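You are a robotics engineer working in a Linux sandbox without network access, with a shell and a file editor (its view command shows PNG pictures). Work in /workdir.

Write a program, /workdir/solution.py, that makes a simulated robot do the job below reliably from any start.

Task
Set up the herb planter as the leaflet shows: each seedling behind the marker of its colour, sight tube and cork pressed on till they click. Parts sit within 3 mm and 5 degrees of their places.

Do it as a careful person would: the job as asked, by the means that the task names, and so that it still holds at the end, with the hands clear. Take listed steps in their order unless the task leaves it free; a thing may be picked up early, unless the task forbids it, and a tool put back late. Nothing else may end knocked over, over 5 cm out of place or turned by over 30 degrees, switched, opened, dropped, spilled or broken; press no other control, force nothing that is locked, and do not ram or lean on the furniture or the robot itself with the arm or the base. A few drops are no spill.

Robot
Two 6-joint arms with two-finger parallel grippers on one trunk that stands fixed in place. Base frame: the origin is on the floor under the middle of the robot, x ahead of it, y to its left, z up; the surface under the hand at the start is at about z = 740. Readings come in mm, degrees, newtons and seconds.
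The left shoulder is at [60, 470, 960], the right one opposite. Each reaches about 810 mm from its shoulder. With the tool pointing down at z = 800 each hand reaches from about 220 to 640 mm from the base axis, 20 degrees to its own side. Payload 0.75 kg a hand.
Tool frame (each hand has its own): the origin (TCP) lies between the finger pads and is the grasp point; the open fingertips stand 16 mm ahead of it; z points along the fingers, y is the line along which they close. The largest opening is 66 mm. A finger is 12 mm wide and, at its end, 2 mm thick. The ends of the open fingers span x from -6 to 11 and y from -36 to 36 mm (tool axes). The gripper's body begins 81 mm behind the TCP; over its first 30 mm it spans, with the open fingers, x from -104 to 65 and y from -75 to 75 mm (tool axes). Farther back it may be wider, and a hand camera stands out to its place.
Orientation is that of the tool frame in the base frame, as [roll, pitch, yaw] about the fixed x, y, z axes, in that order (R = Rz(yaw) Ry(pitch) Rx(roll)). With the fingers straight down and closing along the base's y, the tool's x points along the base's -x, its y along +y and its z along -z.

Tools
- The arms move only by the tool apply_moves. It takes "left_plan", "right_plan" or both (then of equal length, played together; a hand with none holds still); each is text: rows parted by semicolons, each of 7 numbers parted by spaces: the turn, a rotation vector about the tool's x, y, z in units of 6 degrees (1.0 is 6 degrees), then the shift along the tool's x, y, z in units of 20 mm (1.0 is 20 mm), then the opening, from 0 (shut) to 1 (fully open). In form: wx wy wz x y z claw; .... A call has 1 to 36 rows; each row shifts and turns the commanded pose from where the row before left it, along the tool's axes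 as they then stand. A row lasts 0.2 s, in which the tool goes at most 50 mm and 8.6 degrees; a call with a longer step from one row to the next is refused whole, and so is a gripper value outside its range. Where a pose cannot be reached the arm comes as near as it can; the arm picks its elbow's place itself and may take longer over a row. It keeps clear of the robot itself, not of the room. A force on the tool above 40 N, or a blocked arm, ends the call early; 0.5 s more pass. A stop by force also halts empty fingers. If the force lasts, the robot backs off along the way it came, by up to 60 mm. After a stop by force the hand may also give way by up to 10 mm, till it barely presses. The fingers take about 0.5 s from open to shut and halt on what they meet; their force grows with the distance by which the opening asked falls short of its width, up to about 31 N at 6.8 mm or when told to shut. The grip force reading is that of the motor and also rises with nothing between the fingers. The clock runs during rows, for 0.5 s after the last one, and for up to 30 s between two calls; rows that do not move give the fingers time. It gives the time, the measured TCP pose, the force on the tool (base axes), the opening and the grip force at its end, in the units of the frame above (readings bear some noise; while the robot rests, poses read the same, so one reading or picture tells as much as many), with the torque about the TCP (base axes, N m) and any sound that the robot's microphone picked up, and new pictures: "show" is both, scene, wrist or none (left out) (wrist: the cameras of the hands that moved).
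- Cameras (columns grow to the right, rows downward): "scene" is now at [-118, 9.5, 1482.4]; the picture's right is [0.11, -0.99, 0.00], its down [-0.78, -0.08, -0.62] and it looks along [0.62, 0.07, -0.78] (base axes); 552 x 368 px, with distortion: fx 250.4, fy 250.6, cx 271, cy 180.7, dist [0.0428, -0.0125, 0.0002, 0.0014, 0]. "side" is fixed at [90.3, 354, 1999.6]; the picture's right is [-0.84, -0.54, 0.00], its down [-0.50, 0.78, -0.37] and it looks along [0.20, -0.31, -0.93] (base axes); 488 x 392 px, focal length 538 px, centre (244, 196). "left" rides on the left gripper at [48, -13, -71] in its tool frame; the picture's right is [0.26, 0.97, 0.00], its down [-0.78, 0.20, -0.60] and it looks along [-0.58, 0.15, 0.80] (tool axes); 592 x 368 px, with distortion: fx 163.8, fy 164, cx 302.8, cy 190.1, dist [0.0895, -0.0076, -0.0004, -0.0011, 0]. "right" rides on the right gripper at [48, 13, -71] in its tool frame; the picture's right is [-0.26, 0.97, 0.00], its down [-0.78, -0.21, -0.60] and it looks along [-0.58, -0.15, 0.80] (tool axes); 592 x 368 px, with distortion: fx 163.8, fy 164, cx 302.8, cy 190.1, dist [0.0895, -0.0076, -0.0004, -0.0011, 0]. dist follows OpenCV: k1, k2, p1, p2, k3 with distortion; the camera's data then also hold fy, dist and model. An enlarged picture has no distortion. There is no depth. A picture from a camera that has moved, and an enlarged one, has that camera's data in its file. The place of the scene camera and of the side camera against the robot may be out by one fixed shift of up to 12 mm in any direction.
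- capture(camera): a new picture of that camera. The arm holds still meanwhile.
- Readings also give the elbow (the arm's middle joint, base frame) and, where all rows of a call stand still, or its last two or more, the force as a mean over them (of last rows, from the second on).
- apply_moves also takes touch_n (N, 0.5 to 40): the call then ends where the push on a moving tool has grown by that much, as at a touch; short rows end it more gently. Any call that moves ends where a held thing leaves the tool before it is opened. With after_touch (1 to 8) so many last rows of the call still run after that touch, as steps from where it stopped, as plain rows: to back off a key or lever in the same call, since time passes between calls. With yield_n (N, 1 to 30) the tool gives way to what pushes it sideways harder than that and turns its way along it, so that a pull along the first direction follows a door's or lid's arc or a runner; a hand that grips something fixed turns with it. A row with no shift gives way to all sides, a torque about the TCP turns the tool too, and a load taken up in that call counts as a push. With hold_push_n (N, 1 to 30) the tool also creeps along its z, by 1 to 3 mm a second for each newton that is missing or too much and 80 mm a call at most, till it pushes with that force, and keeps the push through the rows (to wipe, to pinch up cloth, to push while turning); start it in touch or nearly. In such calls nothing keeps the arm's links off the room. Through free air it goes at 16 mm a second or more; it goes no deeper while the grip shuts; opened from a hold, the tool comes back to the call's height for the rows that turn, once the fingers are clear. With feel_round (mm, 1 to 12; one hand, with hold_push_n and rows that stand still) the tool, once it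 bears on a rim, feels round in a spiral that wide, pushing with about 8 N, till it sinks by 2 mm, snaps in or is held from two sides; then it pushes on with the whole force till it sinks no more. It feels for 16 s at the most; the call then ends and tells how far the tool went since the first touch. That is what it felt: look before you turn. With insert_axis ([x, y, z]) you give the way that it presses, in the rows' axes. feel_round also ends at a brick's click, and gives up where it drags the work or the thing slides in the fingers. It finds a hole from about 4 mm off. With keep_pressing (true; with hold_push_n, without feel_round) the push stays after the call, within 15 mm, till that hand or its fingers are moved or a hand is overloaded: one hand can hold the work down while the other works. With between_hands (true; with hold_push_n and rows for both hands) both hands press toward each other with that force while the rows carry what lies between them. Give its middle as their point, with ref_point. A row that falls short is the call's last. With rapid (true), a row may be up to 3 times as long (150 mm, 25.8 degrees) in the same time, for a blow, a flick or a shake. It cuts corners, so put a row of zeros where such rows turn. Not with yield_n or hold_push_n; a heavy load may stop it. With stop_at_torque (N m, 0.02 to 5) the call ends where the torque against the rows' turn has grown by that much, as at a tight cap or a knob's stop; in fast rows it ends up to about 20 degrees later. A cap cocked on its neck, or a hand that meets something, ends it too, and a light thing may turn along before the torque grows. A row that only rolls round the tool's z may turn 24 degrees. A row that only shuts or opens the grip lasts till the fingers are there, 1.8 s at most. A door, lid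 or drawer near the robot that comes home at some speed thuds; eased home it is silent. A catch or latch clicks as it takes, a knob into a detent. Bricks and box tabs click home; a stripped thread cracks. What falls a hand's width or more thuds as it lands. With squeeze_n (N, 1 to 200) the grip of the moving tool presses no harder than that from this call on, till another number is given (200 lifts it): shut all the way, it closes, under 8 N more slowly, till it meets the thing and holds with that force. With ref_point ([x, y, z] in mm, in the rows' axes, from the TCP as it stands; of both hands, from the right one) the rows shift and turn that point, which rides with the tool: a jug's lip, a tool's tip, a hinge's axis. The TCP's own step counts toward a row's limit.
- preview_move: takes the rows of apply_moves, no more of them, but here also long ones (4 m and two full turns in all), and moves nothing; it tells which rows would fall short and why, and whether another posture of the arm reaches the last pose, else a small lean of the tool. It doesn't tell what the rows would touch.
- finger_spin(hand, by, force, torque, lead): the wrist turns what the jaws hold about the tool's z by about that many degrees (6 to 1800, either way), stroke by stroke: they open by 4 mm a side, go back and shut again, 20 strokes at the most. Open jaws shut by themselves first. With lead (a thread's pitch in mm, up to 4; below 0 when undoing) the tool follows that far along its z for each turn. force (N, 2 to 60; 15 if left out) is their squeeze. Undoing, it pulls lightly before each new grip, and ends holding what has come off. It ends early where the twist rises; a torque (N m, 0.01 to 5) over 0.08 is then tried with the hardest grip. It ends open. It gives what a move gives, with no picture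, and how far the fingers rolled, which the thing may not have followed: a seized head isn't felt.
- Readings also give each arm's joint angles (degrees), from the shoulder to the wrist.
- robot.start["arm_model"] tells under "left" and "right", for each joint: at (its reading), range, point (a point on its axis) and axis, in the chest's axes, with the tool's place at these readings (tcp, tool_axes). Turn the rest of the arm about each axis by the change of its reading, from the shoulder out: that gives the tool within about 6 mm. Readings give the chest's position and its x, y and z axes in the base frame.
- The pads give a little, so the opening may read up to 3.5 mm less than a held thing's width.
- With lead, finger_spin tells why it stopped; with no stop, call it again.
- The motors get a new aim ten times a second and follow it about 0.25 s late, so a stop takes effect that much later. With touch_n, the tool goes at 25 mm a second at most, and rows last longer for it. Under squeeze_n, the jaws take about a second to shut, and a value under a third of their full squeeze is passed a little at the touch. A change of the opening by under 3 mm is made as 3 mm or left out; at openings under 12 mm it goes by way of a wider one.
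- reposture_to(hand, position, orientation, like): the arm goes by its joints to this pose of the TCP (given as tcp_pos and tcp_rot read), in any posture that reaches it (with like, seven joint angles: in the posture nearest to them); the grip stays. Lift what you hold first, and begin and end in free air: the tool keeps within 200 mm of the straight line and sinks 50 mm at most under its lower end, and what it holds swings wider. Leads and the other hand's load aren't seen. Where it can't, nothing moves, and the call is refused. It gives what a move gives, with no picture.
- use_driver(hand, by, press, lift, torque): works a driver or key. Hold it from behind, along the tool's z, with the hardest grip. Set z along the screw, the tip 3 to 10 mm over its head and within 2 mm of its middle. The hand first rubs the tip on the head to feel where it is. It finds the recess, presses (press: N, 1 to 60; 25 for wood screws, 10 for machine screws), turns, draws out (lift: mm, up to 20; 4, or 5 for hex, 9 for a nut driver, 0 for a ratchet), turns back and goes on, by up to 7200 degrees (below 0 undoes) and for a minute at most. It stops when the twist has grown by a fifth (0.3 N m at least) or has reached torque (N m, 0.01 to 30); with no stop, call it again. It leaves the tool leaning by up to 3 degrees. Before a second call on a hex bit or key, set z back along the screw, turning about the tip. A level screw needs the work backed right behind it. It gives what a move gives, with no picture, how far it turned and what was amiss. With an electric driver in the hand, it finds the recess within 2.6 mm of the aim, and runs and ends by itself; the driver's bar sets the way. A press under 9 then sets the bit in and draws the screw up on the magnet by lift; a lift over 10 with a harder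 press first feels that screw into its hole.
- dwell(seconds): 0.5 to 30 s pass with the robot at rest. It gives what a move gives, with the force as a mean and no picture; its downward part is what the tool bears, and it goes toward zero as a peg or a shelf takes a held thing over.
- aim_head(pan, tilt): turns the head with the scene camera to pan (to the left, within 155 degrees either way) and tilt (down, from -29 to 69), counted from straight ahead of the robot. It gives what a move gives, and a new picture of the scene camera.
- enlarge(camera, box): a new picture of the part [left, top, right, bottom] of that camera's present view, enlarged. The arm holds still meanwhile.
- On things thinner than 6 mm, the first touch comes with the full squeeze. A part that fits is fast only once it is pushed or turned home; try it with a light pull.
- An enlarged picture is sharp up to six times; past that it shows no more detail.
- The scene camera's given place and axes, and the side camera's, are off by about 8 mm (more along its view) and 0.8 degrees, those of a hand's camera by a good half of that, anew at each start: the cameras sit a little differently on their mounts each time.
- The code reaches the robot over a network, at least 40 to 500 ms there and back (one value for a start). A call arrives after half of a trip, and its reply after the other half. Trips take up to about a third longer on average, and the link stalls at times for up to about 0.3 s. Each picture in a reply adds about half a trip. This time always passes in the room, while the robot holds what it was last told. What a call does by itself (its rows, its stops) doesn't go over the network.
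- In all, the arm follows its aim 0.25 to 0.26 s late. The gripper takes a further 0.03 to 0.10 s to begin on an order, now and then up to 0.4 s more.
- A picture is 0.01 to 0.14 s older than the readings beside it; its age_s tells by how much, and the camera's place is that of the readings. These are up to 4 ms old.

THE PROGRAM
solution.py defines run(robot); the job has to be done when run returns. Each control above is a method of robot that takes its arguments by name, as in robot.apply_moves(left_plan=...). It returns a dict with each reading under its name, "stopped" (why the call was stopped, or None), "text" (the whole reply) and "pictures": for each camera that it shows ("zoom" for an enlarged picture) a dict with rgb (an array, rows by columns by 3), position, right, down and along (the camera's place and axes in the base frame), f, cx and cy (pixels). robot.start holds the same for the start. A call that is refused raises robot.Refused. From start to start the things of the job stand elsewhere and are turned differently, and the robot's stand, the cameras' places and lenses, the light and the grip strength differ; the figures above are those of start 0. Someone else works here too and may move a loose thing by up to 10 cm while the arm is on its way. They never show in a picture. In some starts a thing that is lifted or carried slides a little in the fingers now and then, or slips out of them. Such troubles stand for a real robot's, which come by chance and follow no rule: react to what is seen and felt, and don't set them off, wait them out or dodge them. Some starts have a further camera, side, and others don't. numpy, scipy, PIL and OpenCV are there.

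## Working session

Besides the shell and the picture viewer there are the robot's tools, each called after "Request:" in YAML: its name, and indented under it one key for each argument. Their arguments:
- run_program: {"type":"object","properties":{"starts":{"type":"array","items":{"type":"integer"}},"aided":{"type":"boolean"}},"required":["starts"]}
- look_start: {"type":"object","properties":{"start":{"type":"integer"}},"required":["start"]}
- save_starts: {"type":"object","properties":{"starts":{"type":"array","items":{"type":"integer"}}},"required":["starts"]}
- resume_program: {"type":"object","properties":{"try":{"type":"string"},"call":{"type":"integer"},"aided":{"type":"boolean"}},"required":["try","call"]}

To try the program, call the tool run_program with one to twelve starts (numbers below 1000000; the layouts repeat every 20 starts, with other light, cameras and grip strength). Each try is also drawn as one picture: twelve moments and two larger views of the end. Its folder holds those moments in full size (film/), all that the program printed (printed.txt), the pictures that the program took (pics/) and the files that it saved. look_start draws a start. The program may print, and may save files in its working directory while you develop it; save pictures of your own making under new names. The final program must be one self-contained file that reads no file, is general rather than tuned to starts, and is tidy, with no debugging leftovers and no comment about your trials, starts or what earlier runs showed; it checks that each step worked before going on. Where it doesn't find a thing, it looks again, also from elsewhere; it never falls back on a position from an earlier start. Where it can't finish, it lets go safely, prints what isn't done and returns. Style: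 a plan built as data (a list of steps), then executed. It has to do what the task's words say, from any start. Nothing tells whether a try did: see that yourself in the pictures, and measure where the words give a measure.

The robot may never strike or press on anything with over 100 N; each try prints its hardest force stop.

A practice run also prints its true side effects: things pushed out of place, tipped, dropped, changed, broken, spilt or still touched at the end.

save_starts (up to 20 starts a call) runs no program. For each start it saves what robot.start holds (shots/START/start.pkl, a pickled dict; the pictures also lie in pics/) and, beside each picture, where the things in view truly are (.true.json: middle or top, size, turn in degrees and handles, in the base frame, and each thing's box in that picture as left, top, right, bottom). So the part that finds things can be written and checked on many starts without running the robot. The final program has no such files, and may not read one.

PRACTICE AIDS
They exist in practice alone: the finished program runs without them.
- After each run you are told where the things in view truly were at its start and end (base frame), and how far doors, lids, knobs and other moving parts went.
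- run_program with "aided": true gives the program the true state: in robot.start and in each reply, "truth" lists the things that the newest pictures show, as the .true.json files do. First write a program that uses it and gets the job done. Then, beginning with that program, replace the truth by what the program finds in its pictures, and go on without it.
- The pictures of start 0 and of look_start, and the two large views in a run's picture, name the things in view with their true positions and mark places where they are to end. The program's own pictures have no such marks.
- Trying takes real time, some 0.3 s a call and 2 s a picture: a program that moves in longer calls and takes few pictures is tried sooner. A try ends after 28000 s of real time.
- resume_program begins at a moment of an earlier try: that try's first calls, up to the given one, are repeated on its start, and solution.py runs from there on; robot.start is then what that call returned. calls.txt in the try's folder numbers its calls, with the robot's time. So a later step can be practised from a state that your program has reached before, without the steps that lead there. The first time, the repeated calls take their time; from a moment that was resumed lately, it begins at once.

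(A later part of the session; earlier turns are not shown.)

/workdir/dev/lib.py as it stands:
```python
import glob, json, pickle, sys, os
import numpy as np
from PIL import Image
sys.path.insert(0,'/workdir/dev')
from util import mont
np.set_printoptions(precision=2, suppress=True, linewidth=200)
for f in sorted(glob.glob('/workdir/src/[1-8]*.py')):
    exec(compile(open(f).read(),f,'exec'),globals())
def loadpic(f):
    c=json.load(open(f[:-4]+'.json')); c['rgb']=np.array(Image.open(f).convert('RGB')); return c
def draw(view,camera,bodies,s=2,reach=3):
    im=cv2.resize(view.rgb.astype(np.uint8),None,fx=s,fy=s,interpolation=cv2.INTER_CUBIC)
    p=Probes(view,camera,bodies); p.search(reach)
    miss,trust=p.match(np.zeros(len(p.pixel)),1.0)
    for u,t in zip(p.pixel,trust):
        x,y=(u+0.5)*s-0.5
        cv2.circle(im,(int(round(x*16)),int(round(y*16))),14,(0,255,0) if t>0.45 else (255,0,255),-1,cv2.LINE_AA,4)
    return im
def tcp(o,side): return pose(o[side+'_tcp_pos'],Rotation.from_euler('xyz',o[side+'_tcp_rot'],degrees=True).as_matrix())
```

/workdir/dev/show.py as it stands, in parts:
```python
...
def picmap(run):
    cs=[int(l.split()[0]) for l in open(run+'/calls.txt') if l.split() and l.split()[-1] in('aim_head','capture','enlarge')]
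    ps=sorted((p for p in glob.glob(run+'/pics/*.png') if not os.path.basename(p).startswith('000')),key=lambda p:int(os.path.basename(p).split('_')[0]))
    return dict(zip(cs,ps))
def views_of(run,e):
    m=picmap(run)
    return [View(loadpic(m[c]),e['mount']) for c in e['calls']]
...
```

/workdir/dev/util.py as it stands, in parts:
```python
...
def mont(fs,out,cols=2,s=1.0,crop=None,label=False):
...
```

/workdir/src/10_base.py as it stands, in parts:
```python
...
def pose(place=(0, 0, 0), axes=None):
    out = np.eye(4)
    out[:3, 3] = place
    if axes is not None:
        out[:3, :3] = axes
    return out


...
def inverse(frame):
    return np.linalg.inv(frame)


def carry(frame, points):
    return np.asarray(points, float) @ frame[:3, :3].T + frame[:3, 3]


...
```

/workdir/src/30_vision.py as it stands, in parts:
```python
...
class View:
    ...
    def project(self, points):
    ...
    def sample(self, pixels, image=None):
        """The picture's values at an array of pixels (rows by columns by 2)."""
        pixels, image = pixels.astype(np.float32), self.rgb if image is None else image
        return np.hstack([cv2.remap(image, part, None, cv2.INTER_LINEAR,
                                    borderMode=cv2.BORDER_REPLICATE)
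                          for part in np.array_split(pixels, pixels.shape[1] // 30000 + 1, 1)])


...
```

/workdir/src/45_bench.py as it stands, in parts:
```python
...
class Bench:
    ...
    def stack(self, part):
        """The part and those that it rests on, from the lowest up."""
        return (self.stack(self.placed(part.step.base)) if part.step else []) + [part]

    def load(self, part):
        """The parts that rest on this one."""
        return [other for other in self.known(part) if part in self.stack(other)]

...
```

```bash
cd /workdir; W=175 dev/lg 022_start3 535 9999 | awk '!/fit[0-9]/ || /\?/' | head -60; echo; W=150 dev/lg 022_start1 0 9999 | grep -v "fit[0-9]\|line_up\|sink\|off " | head -60
```

```text
#535 sink 1 [-2.5 -0.8 -3.4 -0.4 0.3 0] F [-1 -0.7 0.2]
#537 off [-3.2 -0.8 16.1 0 2.3 -0.7] gap 34.9 F [-1 -0.7 0.2]
#540 off [-1.2 0.3 3.1 -0.7 1.6 -0.7] gap 34.9 F [0.1 1.1 8.1]
#541 push 6 [-1.3 0.1 -2.6 1.4 1.6 -1.9] F [5.3 5.7 7.6]
#543 off [-2 0.1 0.8 1.3 3 -2.8] gap 34.9 F [5.3 5.7 7.6]
#548 off [-1.2 0.1 1.5 -0.3 3.6 -1.3] gap 47.9 F [0.9 1 -2.7]
#548 FETCH chives marker [390.5 -254.7 752] lean 0 right h-0 t10 t 710.9
#554 line_up 0 [-0.5 0.2 0 0.1 -0.1 -0.3] up 4.5
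#555 sink 1 [-0.7 0 -1.1 0.1 -0.1 -0.2] F [-1.1 -0.5 0.4]
#556 shut 34.9
#559 PUT chives marker gap 34.9 h1 t13
#562 fit1 right d=[1 0.8 0.4 -0.3 0.3 0.2] 0.87 | trough [0.1 0 0 0 0 -0.3] 1042/0.96 | ?basil marker 114/0.23 | chives marker [-0.2 0.1 0.7 0.2 2.9 1.7] 210/0.88
#562 off [-4.3 0.3 25.5 -0.6 3.8 -0.7] gap 34.9 F [0.9 0.4 0.5]
#565 off [0.9 -0.8 19.7 -0.5 -1.2 -0.4] gap 34.9 F [5.3 6.7 -1.9]
#571 line_up 6 [-0.1 0.1 0 0.3 0.4 0] up 11.8
#574 sink 3 [-1.3 -1.6 -2.6 0.1 0.5 0] F [0.1 0.9 3.2]
#576 off [-0.9 -1.6 17.5 0.1 -0.6 1.6] gap 34.9 F [0.1 0.9 3.2]
#579 off [-0.2 0.2 2.1 -0.1 0.1 -0.4] gap 34.9 F [-4.2 -4.5 0.9]
#580 push 6 [-0.3 -1 -1.8 0.2 0.5 -0.7] F [2.2 2 5.8]
#582 off [-0.3 -0.7 -0.5 0.2 0.9 -0.6] gap 34.9 F [2.2 2 5.8]
#587 off [-0.8 -0.5 0.8 -0.2 1.8 -0.7] gap 47.9 F [0.6 0.5 -3.3]
#587 FETCH parsley marker [460.9 -254.5 752] lean 0 right h1 t10 t 761.0
#593 line_up 0 [0.9 -0.2 0 0 -0.2 0] up 6.2
#594 sink 1 [1 0.2 -1.1 0 -0.2 0.1] F [-1.5 -0.5 1.4]
#595 shut 34.9
#598 PUT parsley marker gap 34.9 h2 t14
#601 fit1 right d=[-0.6 0.1 0 -0.2 -0.1 0.2] 0.87 | trough [-0.4 -0.8 0 0 0 -0.5] 977/0.96 | ?basil marker 105/0.18 | parsley marker [-0.7 -0.1 1.2 -0.7 0.9 -0.2] 209/0.85
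#601 off [-0.9 1.3 28 0.2 1 1.1] gap 34.9 F [-3 -2.3 0.5]
#604 fit1 right d=[-0.7 -0.6 -0.1 0.1 -0.2 0.1] 0.89 | trough [-0.8 -0.5 0 0 0 0] 1001/0.96 | ?basil marker 99/0.19 | parsley marker [0.1 -0.3 -0.2 -0.6 -0.1 -0.3] 202/0.87
#604 off [1 1.4 24.7 0.8 -0.5 0.4] gap 34.9 F [4.8 3.7 -1.3]
#608 line_up 4 [-0.3 0 0 0.7 -0.3 0.2] up 4.6
#609 sink 1 [1 -1.9 -2.7 0.4 -0.2 -0.2] F [-3.3 -2.4 0.3]
#611 fit1 right d=[-1.2 -0.3 0 0 0.2 -0.2] 0.87 | trough [-0.8 -0.2 0 0 0 -0.3] 1003/0.92 | ?basil marker 72/0.13 | parsley marker [0.4 0.2 -0.5 0.3 -0.4 0] 220/0.86
#611 off [0.7 -2.3 17.6 0.1 -0.4 -0.1] gap 34.9 F [-3.3 -2.4 0.3]
#614 fit1 right d=[0.2 0.4 -0.1 0 -0.3 0.3] 0.80 | trough [-0.5 0.1 0 0 0 0.4] 997/0.77 | ?basil marker 62/0.18 | parsley marker [0.9 0.2 -1.6 2.3 5.5 -0.3] 194/0.81
#614 off [7.7 -0.2 16.8 -1.2 3.1 -0.5] gap 34.9 F [-4 -6.2 16.8]
#615 push 6 [-0.3 -0.4 -0.8 0.3 0.5 -0.6] F [3.3 3.8 9.8]
#617 fit1 right d=[-2.2 -0.7 0.2 0.1 0.2 -0.4] 0.86 | trough [-0.9 -0.9 0 0 0 -0.5] 1028/0.91 | ?basil marker 79/0.08 | parsley marker [-1.1 0.3 -0.6 -2.3 -1.2 -0.9] 217/0.86
#617 off [0.8 1 17.1 2.3 -0.7 1.3] gap 34.9 F [3.3 3.8 9.8]
#622 off [-0.2 0.9 17 2.3 -0.7 1.3] gap 47.9 F [1 0.8 -2.8]
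parsley marker: the right camera does not show the parsley marker where it was
#626 survey missing ['parsley marker'] float 0.00
 TILTED parsley marker [433.0, -121.0, 754.0] -84.0 90
parsley marker: no parsley marker is in sight
#629 survey missing ['parsley marker'] float 0.00
 TILTED parsley marker [433.0, -121.0, 754.0] -84.0 90
parsley marker: no parsley marker is in sight
#632 survey missing ['parsley marker'] float 0.00
 TILTED parsley marker [433.0, -121.0, 754.0] -84.0 90
parsley marker: no parsley marker is in sight
#635 survey missing ['parsley marker'] float 0.00
 TILTED parsley marker [433.0, -121.0, 754.0] -84.0 90
parsley marker: no parsley marker is in sight
#638 survey missing [] parsley m 0.55 float 0.00
 TILTED parsley marker [433.0, -121.0, 754.0] -84.0 90
parsley marker: no hand can bring the parsley marker to its place
#641 survey missing [] parsley m 0.52 float 0.00
 TILTED parsley marker [433.0, -121.0, 754.0] -84.0 90
Not done: ['basil pot', 'chives pot', 'parsley pot', 'parsley seedling', 'basil seedling', 'chives seedling', 'parsley marker']
level float [511.0, 69.0, 792.0] -86.0 0 [759.0, 825.0]

#7 survey missing [] 
#13 calibrated left [44.1 -13 -68.4] 0.63 true-read [13.8 11.3 -0.9 3.2 -1.8 -0.8]
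#20 calibrated right [50.4 13 -76.7] 0.58 true-read [10.6 16 2.5 -3.3 -3.2 7.3]
#20 FETCH float [401.4 205.8 752] lean 0 left h-35 t10 t 48.7
#29 shut 7.0
#32 PUT float gap 7.0 h-54 t10
#49 FETCH deck [407.3 5.8 752] lean 0 left h0 t20 t 94.9
#59 shut 28.9
#62 PUT deck gap 28.9 h0 t19
#94 FETCH tube [547.2 206.8 752] lean 0 left h-25 t15 t 152.4
#103 shut 24.8
#106 PUT sight tube gap 24.8 h-34 t15
#145 push 6 [-0.1 -2 0 -0.3 -0.1 0.3] F [4.2 -3.4 10.2]
#152 PRESS tube
#158 push 8 [1.3 -0.4 1.3 -0.2 -0.2 0.1] F [-0.2 0.1 13.8]
 #159 ['heard: snap']
#159 push 13 [1.2 -0.3 0.4 -0.2 -0.4 -0.1] F [5 -4.6 19.3]
#161 FETCH cork [477.1 208.5 752] lean 0 left h-45 t10 t 240.6
cork: the left camera does not show the cork where it was
#167 survey missing [] float 0.00
#167 FETCH cork [436.2 176.2 752] lean 0 left h-35 t10 t 251.0
#177 shut 30.0
#180 PUT stop (np.float64(0.0), np.float64(-20.0), np.float64(0.0)) gap 30.3 h-25 t11
#191 FETCH cork [442.1 -14.1 752] lean 0 right h40 t15 t 289.9
#200 shut 30.3
#203 PUT stop (np.float64(0.0), np.float64(-20.0), np.float64(0.0)) gap 30.3 h45 t14
#214 FETCH cork [442.7 -13.3 752] lean 0 right h40 t15 t 326.5
#222 shut 30.3
#225 PUT cork gap 30.3 h36 t17
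#239 push 6 [-0.1 -0.7 0.1 -0.2 0.4 0.1] F [2.5 2.5 11.5]
#246 PRESS cork
#253 push 8 [2.8 0.8 3.1 0.1 -0.4 -0.1] F [5.2 2.5 15.5]
#254 push 13 [2.7 0.4 3.1 0.1 -0.6 0] F [3.9 4 19.8]
 #255 ['heard: snap']
#255 push 18 [2.7 0.5 2.2 0.2 -0.8 0] F [8.2 5.6 24.2]
#257 FETCH basil marker [543.7 -198.9 752] lean 0 right h9 t35 t 391.2
#266 shut 34.8
#269 PUT basil marker gap 34.8 h11 t48
basil marker: the basil marker does not go into its place
#415 survey missing ['basil marker'] trough 0.52 deck 0.19 float 0.17 cork 0.62
 TILTED basil marker [279.0, -411.0, 985.0] -100.0 33
#415 PUT basil marker gap 34.8 h10 t48
basil marker: the basil marker does not go into its place
#590 survey missing ['basil marker'] trough 0.51 deck 0.14 float 0.00 cork 0.58
 TILTED basil marker [288.0, -412.0, 983.0] -99.0 32
#590 PUT basil marker gap 34.8 h10 t49
basil marker: the basil marker does not go into its place
#777 survey missing ['basil marker'] float 0.00 cork 0.59
 TILTED basil marker [291.0, -414.0, 979.0] -100.0 32
#777 PUT basil marker gap 34.8 h10 t48
basil marker: the right camera does not show the trough where it was
#784 survey missing ['basil marker'] float 0.00 cork 0.63
 TILTED basil marker [292.0, -414.0, 974.0] -101.0 32
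#784 PUT basil marker gap 34.8 h10 t48
basil marker: the right camera does not show the trough where it was
#791 survey missing ['basil marker'] float 0.00 cork 0.55
 TILTED basil marker [295.0, -415.0, 975.0] -101.0 32
#791 PUT basil marker gap 34.8 h10 t48
basil marker: the right camera does not show the trough where it was
#798 survey missing ['basil marker'] float 0.00 cork 0.54
```

```bash
cd /workdir; W=150 dev/lg 022_start1 290 9999 | grep "off \|PUT" | awk '{print $1,$3,$4,$5,$6,$7,$8}' | awk 'NR%2==1' | head -50 | paste - - ; cd dev; sed -i 's/e\[.out.\]\[0\]/e["out"][0]/' show.py; python3 show.py 022_start3 499 500 519 520
```

```text
#306 [0.1 0.9 22.9 -0.3 -1.1 0.4]	#319 [0.2 1.6 22.9 -0.4 -0.1 0]
#328 [1.8 1.4 23.2 -0.9 -0.6 0.9]	#341 [-0.4 1 22.7 0.4 -0.1 -0.1]
#353 [0.8 2.6 23 -0.2 -0.5 0.5]	#365 [1 0.9 23.1 0 -0.6 0.4]
#374 [1.4 1.8 23.2 0.2 -0.6 -0.1]	#383 [-1.6 -1.7 19 -0.3 0.4 0]
#397 [1 2.2 23.2 0.5 -0.3 0.2]	#410 [1.1 2.4 23.3 0.8 -0.4 -0.1]
#418 [-3.1 0.1 28.7 -0.2 0.2 -1.3]	#430 [-0.1 1.4 23.3 0.5 1.2 -0.4]
#447 [1.7 2.7 23.6 0.5 -2 0.5]	#463 [0.7 2.4 23.3 -0.4 -0.1 0.5]
#474 [2.2 3.2 23.5 0.1 -1 1.1]	#486 [-1.3 3.2 22.9 0.4 0.6 -0.4]
#504 [0.9 3.8 23.6 1.7 0.1 0.3]	#522 [-0.2 0.5 23 0 -0.3 0.2]
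#537 [0.9 1.3 23.4 0 -0.3 0.3]	#555 [-0.3 1.2 22.9 -0.3 -0.5 0]
#573 [1.1 2.3 23.4 0.5 0.6 0.6]	#585 [0.5 3 23.1 0.6 -0.1 0.2]
#593 [-4.1 -0.2 26.3 -0.1 -0.5 0.1]	#617 [0.5 2.4 23 -0.6 -0.2 0.1]
#631 [0.2 1.6 22.8 -0.2 -1 0.8]	#644 [0.9 1.8 23.3 -0.6 0.2 -0.2]
#655 [1.2 2.7 23.1 -0.6 -0.4 0.5]	#670 [-1.5 2.5 22.7 0.5 1.1 0.1]
#684 [0.8 1.4 23.1 0.1 -0.5 0.8]	#702 [1.8 1.4 23.4 0.2 -0.1 0.8]
#718 [0.3 0.8 22.9 0.2 -0.2 -0.1]	#737 [-3.1 -0.3 18.8 0.1 1.5 -0.2]
#752 [0.7 -1.1 22.9 0.2 -1.6 0.2]	#772 [0.1 3.2 23 0.6 0.1 -0.2]
#780 [-3 0 26.7 -0.7 0.1 -0.4]	#787 [-4.8 -3.9 20.4 -1.6 0.5 -0.3]
#794 [-5.4 -0.4 23.1 -0.9 0.2 -0.5]	
```

View /workdir/dev/o.png

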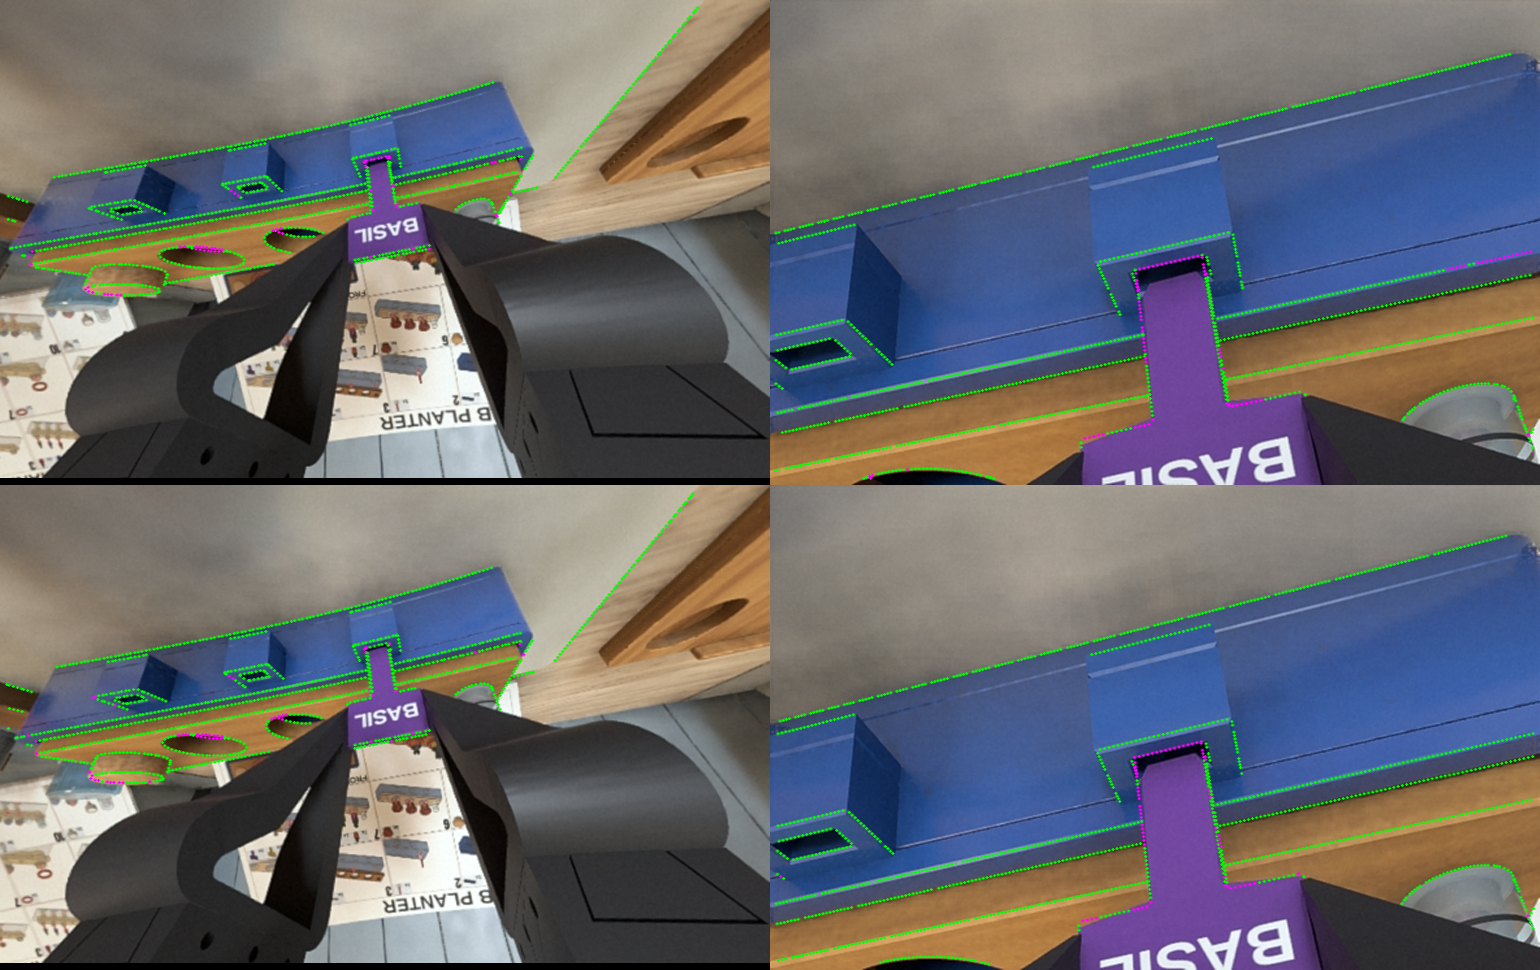

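```bash
cd /workdir; tail -22 runs/022_start3/dev.txt | grep marker; grep -h -A12 '"basil marker"' shots/0/pics/000_scene.true.json | tr -d ' \n' | cut -c1-600; echo; head -5 runs/022_start3/calls.txt; sed -n 1,200p dev/ba.py | head -70; cd dev; python3 - <<'P'
from show import *
run='/workdir/runs/022_start3'; m=picmap(run)
mont([m[c] for c in (296,302,305,350,467,622)],'o.png',2,1.3)
P
```

```text
   TILTED parsley marker [433.0, -121.0, 754.0] -84.0 90
parsley marker: no hand can bring the parsley marker to its place
   TILTED parsley marker [433.0, -121.0, 754.0] -84.0 90
Not done: ['basil pot', 'chives pot', 'parsley pot', 'parsley seedling', 'basil seedling', 'chives seedling', 'parsley marker']
basil marker [467.0, 16.0, 807.0] -90.0 0 [780.0, 834.0]
chives marker [466.0, -55.0, 807.0] -90.0 0 [780.0, 834.0]
parsley marker [433.0, -121.0, 754.0] -84.0 90 [752.0, 756.0]
{"time_s":0.0,"things":[{"name":"levelfloat","centre":[390.0,195.0,785.0],"size":[20.0,20.0,66.0],"yaw":-90.0,"tilt":0,"foot_top_z":[752.0,818.0],"box":[230,181,236,195]},{"name":"bamboodeck","centre":[394.0,-5.0,763.0],"size":[290.0,60.0,23.0],"yaw":-90.0,"tilt":0,"foot_top_z":[752.0,775.0],"box":[247,185,333,209]},{"name":"slottedplantpot","centre":[305.0,190.0,771.0],"size":[52.0,52.0,38.0],"yaw":-90.0,"tilt":0,"foot_top_z":[752.0,790.0],"box":[220,202,237,220]},{"name":"basilseedling","centre":[305.0,-123.0,790.0],"size":[33.0,33.0,77.0],"yaw":-90.0,"tilt":0,"foot_top_z":[752.0,829.0],"box

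1 3.1 s apply_moves
2 5.3 s apply_moves
3 6.7 s aim_head
4 7.7 s enlarge
5 8.8 s capture
"""bundle adjustment of curve offsets"""
from show import *
from multiprocessing import Pool
from collections import defaultdict
def family(n): return n.split()[-1]
def one(a):
    run,e=a
    V=views_of(run,e); B=bodies_of(e)
    for b,q in zip(B,e['bodies']):
        if q['name']:
            b.slack=np.array((2,2,2,2,2,2.) if q['rides'] else (1.5,1.5,0,0,0,1) if q['pose'][2,3]<753 else (1.5,1.5,1,.3,.3,1))
            if not q['rides']:
                z=q['pose'][2,3]; z=752 if z<754.5 else z
                b.pose=upright((*q['pose'][:2,3],z),yaw_of(q['pose']))
            b.pivot=pose(q['pivot']); b.start=b.pose@b.pivot
    X,_=fit(V,e['out'][0],(3,3,3,1,1,1),B,(3,2))
    if support_of(B)<0.8: return None
    loose=[b for b in B if b.slack is not None]; n=6+6*len(loose)
    cols={}; A=[];Bm=[];r=[];W=[]
    for v in V:
        sc=min(v.focal[0]/V[0].focal[0],3); p=Probes(v,X,B); p.search(np.ceil(2.5*sc))
        rows,moved=p.slopes(X,B,loose); miss,trust=p.match(moved,1.0*np.sqrt(sc))
        for i in np.flatnonzero((trust>0.4)&(p.gain>0.9)):
            b=B[p.body[i]]; name=e['bodies'][p.body[i]]['name']
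            if b.support<0.6: continue
            k=6+6*loose.index(b); pull=rows[i,k:k+3]@b.pose[:3,:3]
            c=p.curve[i]; nc=len(b.shape.curves)
            if c<nc:
                P=b.shape.curves[c][0]; ring=len(P)>=24 and norm(P[0]-P[-1])<2 and np.ptp(P[:,0])>3; ctr=P.mean(0)
                rad=unit((p.local[i]-ctr)*(1,1,0))@pull if ring else 0
                if ring and norm(ctr[:2])<0.01 and family(name)!='deck': pull=pull*(0,0,1)
            else:
                z=p.local[i,2]; c=-1-[j for j,l in enumerate(b.shape.limbs) if l[3]-.01<=z<=l[5]+.01][0]; l=b.shape.limbs[-1-c]; f=(z-l[3])/(l[5]-l[3])
                rad=unit(p.local[i]*(1,1,0))@pull; pull=np.array([rad*(1-f),rad*f,0]); rad=0
            key=(family(name),int(c)); j=cols.setdefault(key,len(cols))
            A.append(rows[i]);Bm.append((j,*pull,rad));r.append(miss[i]);W.append((j,trust[i],p.gain[i],sc))
    if not A: return None
    A=np.array(A);r=np.array(r);W=np.array(W);j=W[:,0].astype(int);cnt=np.bincount(j,W[:,1])
    w=W[:,1]/(0.2*W[:,3]+cnt[j]/2.5*((0.08*W[:,2])**2+(0.15*W[:,3])**2))
    C=np.zeros((len(r),4*len(cols)))
    for i,q in enumerate(Bm): C[i,4*int(q[0]):4*int(q[0])+4]=q[1:]
    pr=1/np.maximum(np.concatenate([(5,5,5,2,2,2)]+[b.slack for b in loose]),1e-3)**2
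    H=np.linalg.inv(A.T@(A*w[:,None])+np.diag(pr)); AC=A.T@(C*w[:,None])
    return list(cols),C.T@(C*w[:,None])-AC.T@H@AC, C.T@(w*r)-AC.T@H@(A.T@(w*r))
if __name__=='__main__':
    jobs=[]; fams=sys.argv[1].split(',')
    for r in sys.argv[2:]:
        for run in glob.glob('/workdir/runs/'+r):
            for e in pickle.load(open(run+'/log.pkl','rb')):
                if e['tag'] and not(e['tag']=='left' and run.endswith('018_start1') and e['calls'][0]>75) and any(b['name'] and family(b['name']) in fams and b['seen']>100 for b in e['bodies']): jobs.append((run,e))
    jobs=jobs[::len(jobs)//130+1]
    R=[x for x in Pool(2).map(one,jobs) if x]; print(len(jobs),len(R))
    keys=sorted({k for x in R for k in x[0]}); ix={k:i for i,k in enumerate(keys)}
    H=np.eye(4*len(keys))/0.6**2; g=np.zeros(4*len(keys))
    for ks,h,b in R:
        I=np.concatenate([4*ix[k]+np.arange(4) for k in ks]); H[np.ix_(I,I)]+=h; g[I]+=b
    S=np.linalg.inv(H); x=(S@g).reshape(-1,4); sd=np.sqrt(np.diag(S)).reshape(-1,4)
    shapes={family(n):k.shape for n,k in KINDS.items()}
    for k,o,s in zip(keys,x,sd):
        if k[0] not in fams or s.min()>0.3: continue
        sh=shapes[k[0]]
        if k[1]<0: l=sh.limbs[-1-k[1]]; print(k[0],'limb',l[2:],'-> r0 %.2f r1 %.2f'%(l[2]+o[0],l[4]+o[1])); continue
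        P=sh.curves[k[1]][0]; c=P.mean(0); ring=len(P)>=24 and norm(P[0]-P[-1])<2 and np.ptp(P[:,0])>3
        c4=np.r_[c,norm(P[0]-c) if ring else 0]
        print(k[0],' '.join('%s %.1f%s'%(n,c4[i],'%+.2f'%o[i] if s[i]<0.4 else '') for i,n in enumerate('xyzr') if (ring or i<3 and (np.ptp(P[:,i])<0.1 or abs(c[i])>1))and not(ring and i<2 and s[i]>0.55)))
```

View /workdir/dev/o.png

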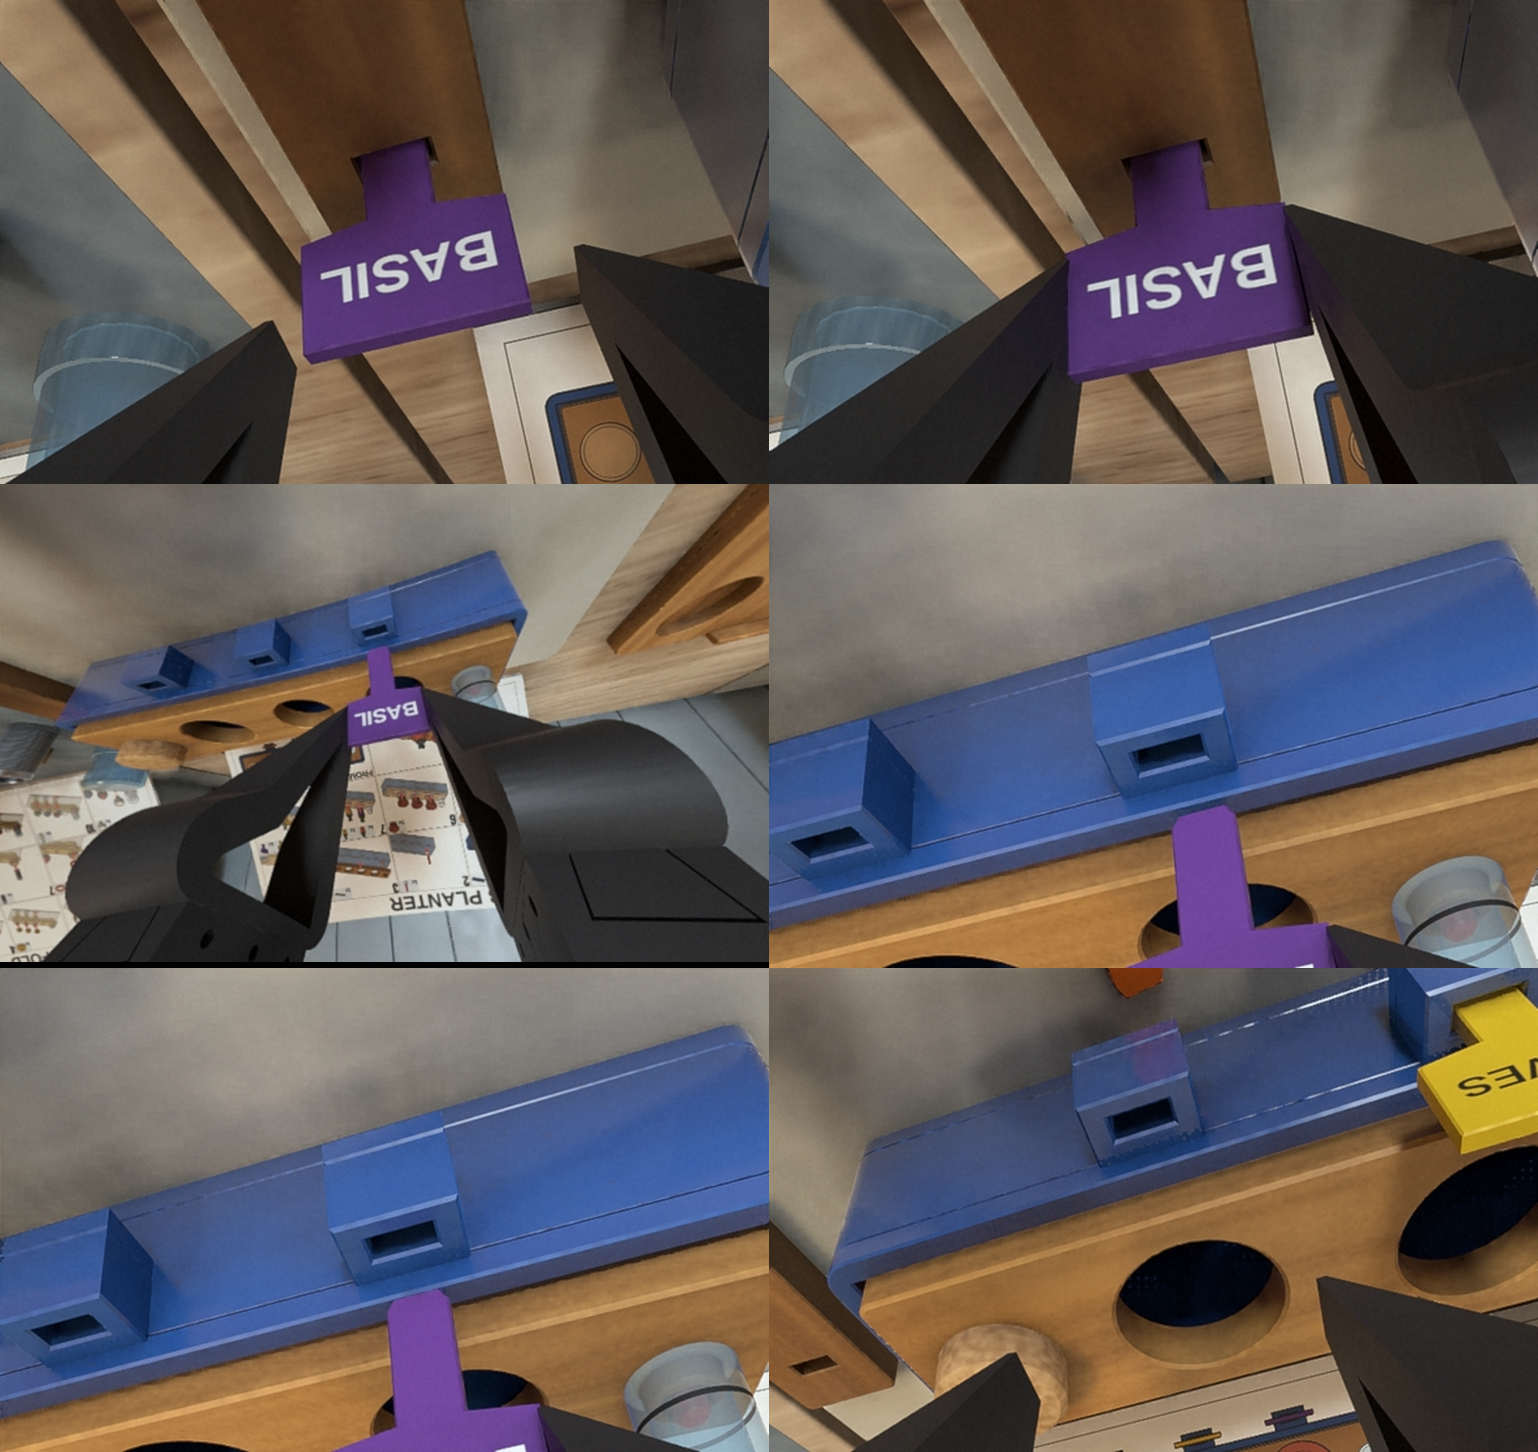

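```bash
cd /workdir/dev; python3 show.py 022_start1 340 341 383 522; W=200 ./lg 022_start1 266 310
```

```text
#266 shut 34.8
#268 fit1 right d=[-0.2 0.2 0.3 -0.1 -0.1 0.1] 0.93 | basil marker [-1 0 1.6 -1.2 13.1 1.8] 276/0.89
#269 PUT basil marker gap 34.8 h11 t48
#272 fit1 right d=[-1.5 -1.1 1.5 0.1 0.5 0.3] 0.94 | trough [-1 0 0 0 0 0.3] 1325/0.98 | basil marker [0.4 -0.2 -0.3 -0.3 0.1 0.8] 262/0.79
#272 off [-2.1 -1 29.9 0.2 0.5 0.1] gap 34.8 F [1.1 1.7 1.2]
#275 fit1 right d=[-1.1 -0.1 0.4 0.1 0 0.2] 0.94 | trough [-0.9 -0.2 0 0 0 0.2] 1317/0.98 | basil marker [-0.7 0.1 0.9 -1 0.7 -1.4] 272/0.79
#275 off [1.4 1.2 26 0 0.6 1.5] gap 34.8 F [-3.3 -6.8 1.2]
#279 line_up 4 [0.1 -0.4 0 0.6 1.3 -0.1] up 4.0
#282 sink 3 [0.8 2 3.2 0.1 0.4 0.7] F [-1.9 -1.6 11.7]
#284 fit1 right d=[-1.7 -0.1 0 0 0 0.2] 0.91 | trough [-1 0.1 0 0 0 0.1] 1323/0.96 | basil marker [0.2 0 -0.3 -0.2 -0.3 -0.2] 311/0.79
#284 off [0.3 1.9 23.3 0 0.1 0.9] gap 34.8 F [-1.9 -1.6 11.7]
#287 fit1 right d=[-1.1 -0.7 -0.2 0.1 0 0.3] 0.94 | trough [-0.9 -0.2 0 0 0 0.2] 1358/0.98 | basil marker [0.4 0.1 -0.1 -0.4 -0.2 -0.5] 316/0.79
#287 off [2.8 1.3 26.9 0.6 -0.9 0.3] gap 34.8 F [0.2 1.6 0.3]
#301 line_up 14 [-0.1 0.4 0 0.3 0.1 0] up 7.9
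#304 sink 3 [-0.1 0.7 2.5 -0.2 -0.7 0.6] F [-4 -5.3 11]
#306 fit1 right d=[-1.8 0.1 0.3 -0.3 0 0.5] 0.92 | trough [-1 0.1 0 0 0 0.1] 1331/0.96 | basil marker [-0.4 -0.1 0.2 0.3 -0.4 0.5] 312/0.77
#306 off [0.1 0.9 22.9 -0.3 -1.1 0.4] gap 34.8 F [-4 -5.3 11]
#309 fit1 right d=[-0.7 -0.6 -0.4 0.4 -0.2 0] 0.84 | trough [-0.7 0.1 0 0 0 0.1] 1314/0.87 | basil marker [-0.2 0 0.3 0.4 0.2 0.4] 295/0.79
#309 off [0.1 1.4 23.1 0.5 -0.1 -0.7] gap 34.8 F [1.7 3.8 -1.5]
```

View /workdir/dev/o.png

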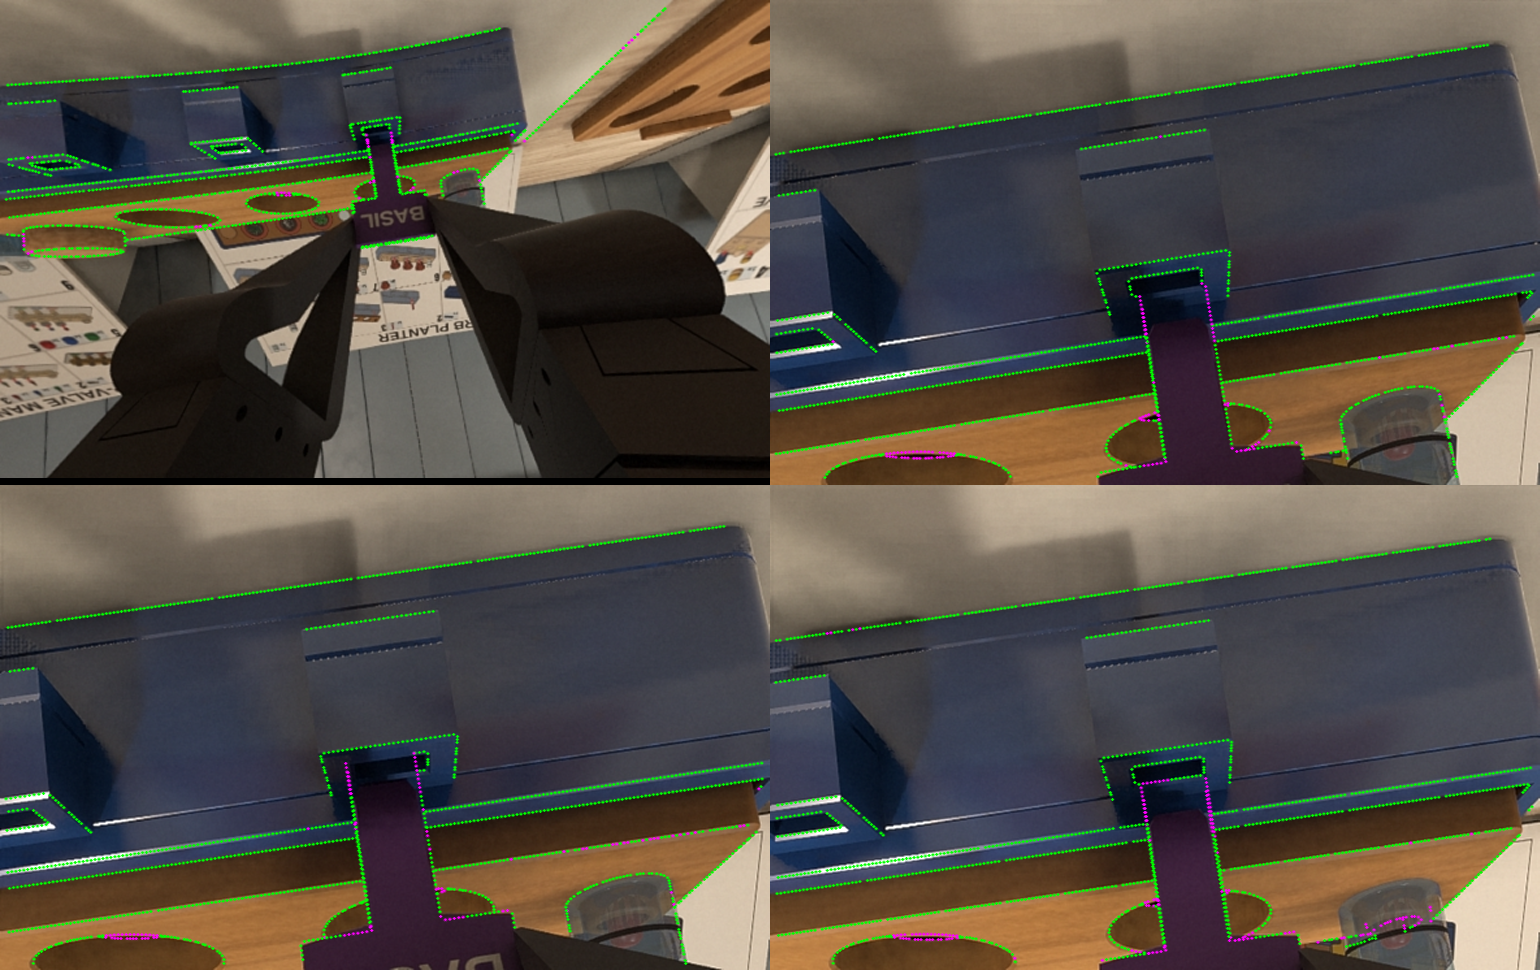

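```bash
cd /workdir/dev; cat > t31.py <<'P'
from show import *
def rect(run,call,name,x=-2,before=False):
    run='/workdir/runs/'+run; L=pickle.load(open(run+'/log.pkl','rb'))
    e=[e for e in L if call in e['calls']][-1]; v=views_of(run,e)[e['calls'].index(call)]
    b=[b for b in e['bodies'] if b['name']==name][0]
    P=b['pose'] if not before else b['start']@inverse(pose(b['pivot']))
    F=P if b['rides'] else inverse(e['out'][0])@P
    s=11; ys,zs=np.meshgrid(np.arange(22,-22,-1/s),np.arange(58,-4,-1/s))
    im=v.sample(v.project(carry(F,np.stack([0*ys+x,ys,zs],-1))))
    im=(255*(im/255)**0.7).astype(np.uint8).copy()
    for y in (-18,-6,0,6,18): im[::6,int((22-y)*s)]=(0,255,0)
    for z in (0,16,20,30,32,54): im[int((58-z)*s),::6]=(0,255,0)
    return im
if __name__=='__main__':
    ims=[rect('022_start3',296,'basil marker'),rect('022_start3',554,'chives marker'),rect('022_start3',593,'parsley marker'),rect('022_start3',350,'basil marker'),rect('022_start3',565,'chives marker'),rect('022_start3',601,'parsley marker')]
    mont(ims,'o.png',3)
P
python3 t31.py
```

```text
(no output)
```

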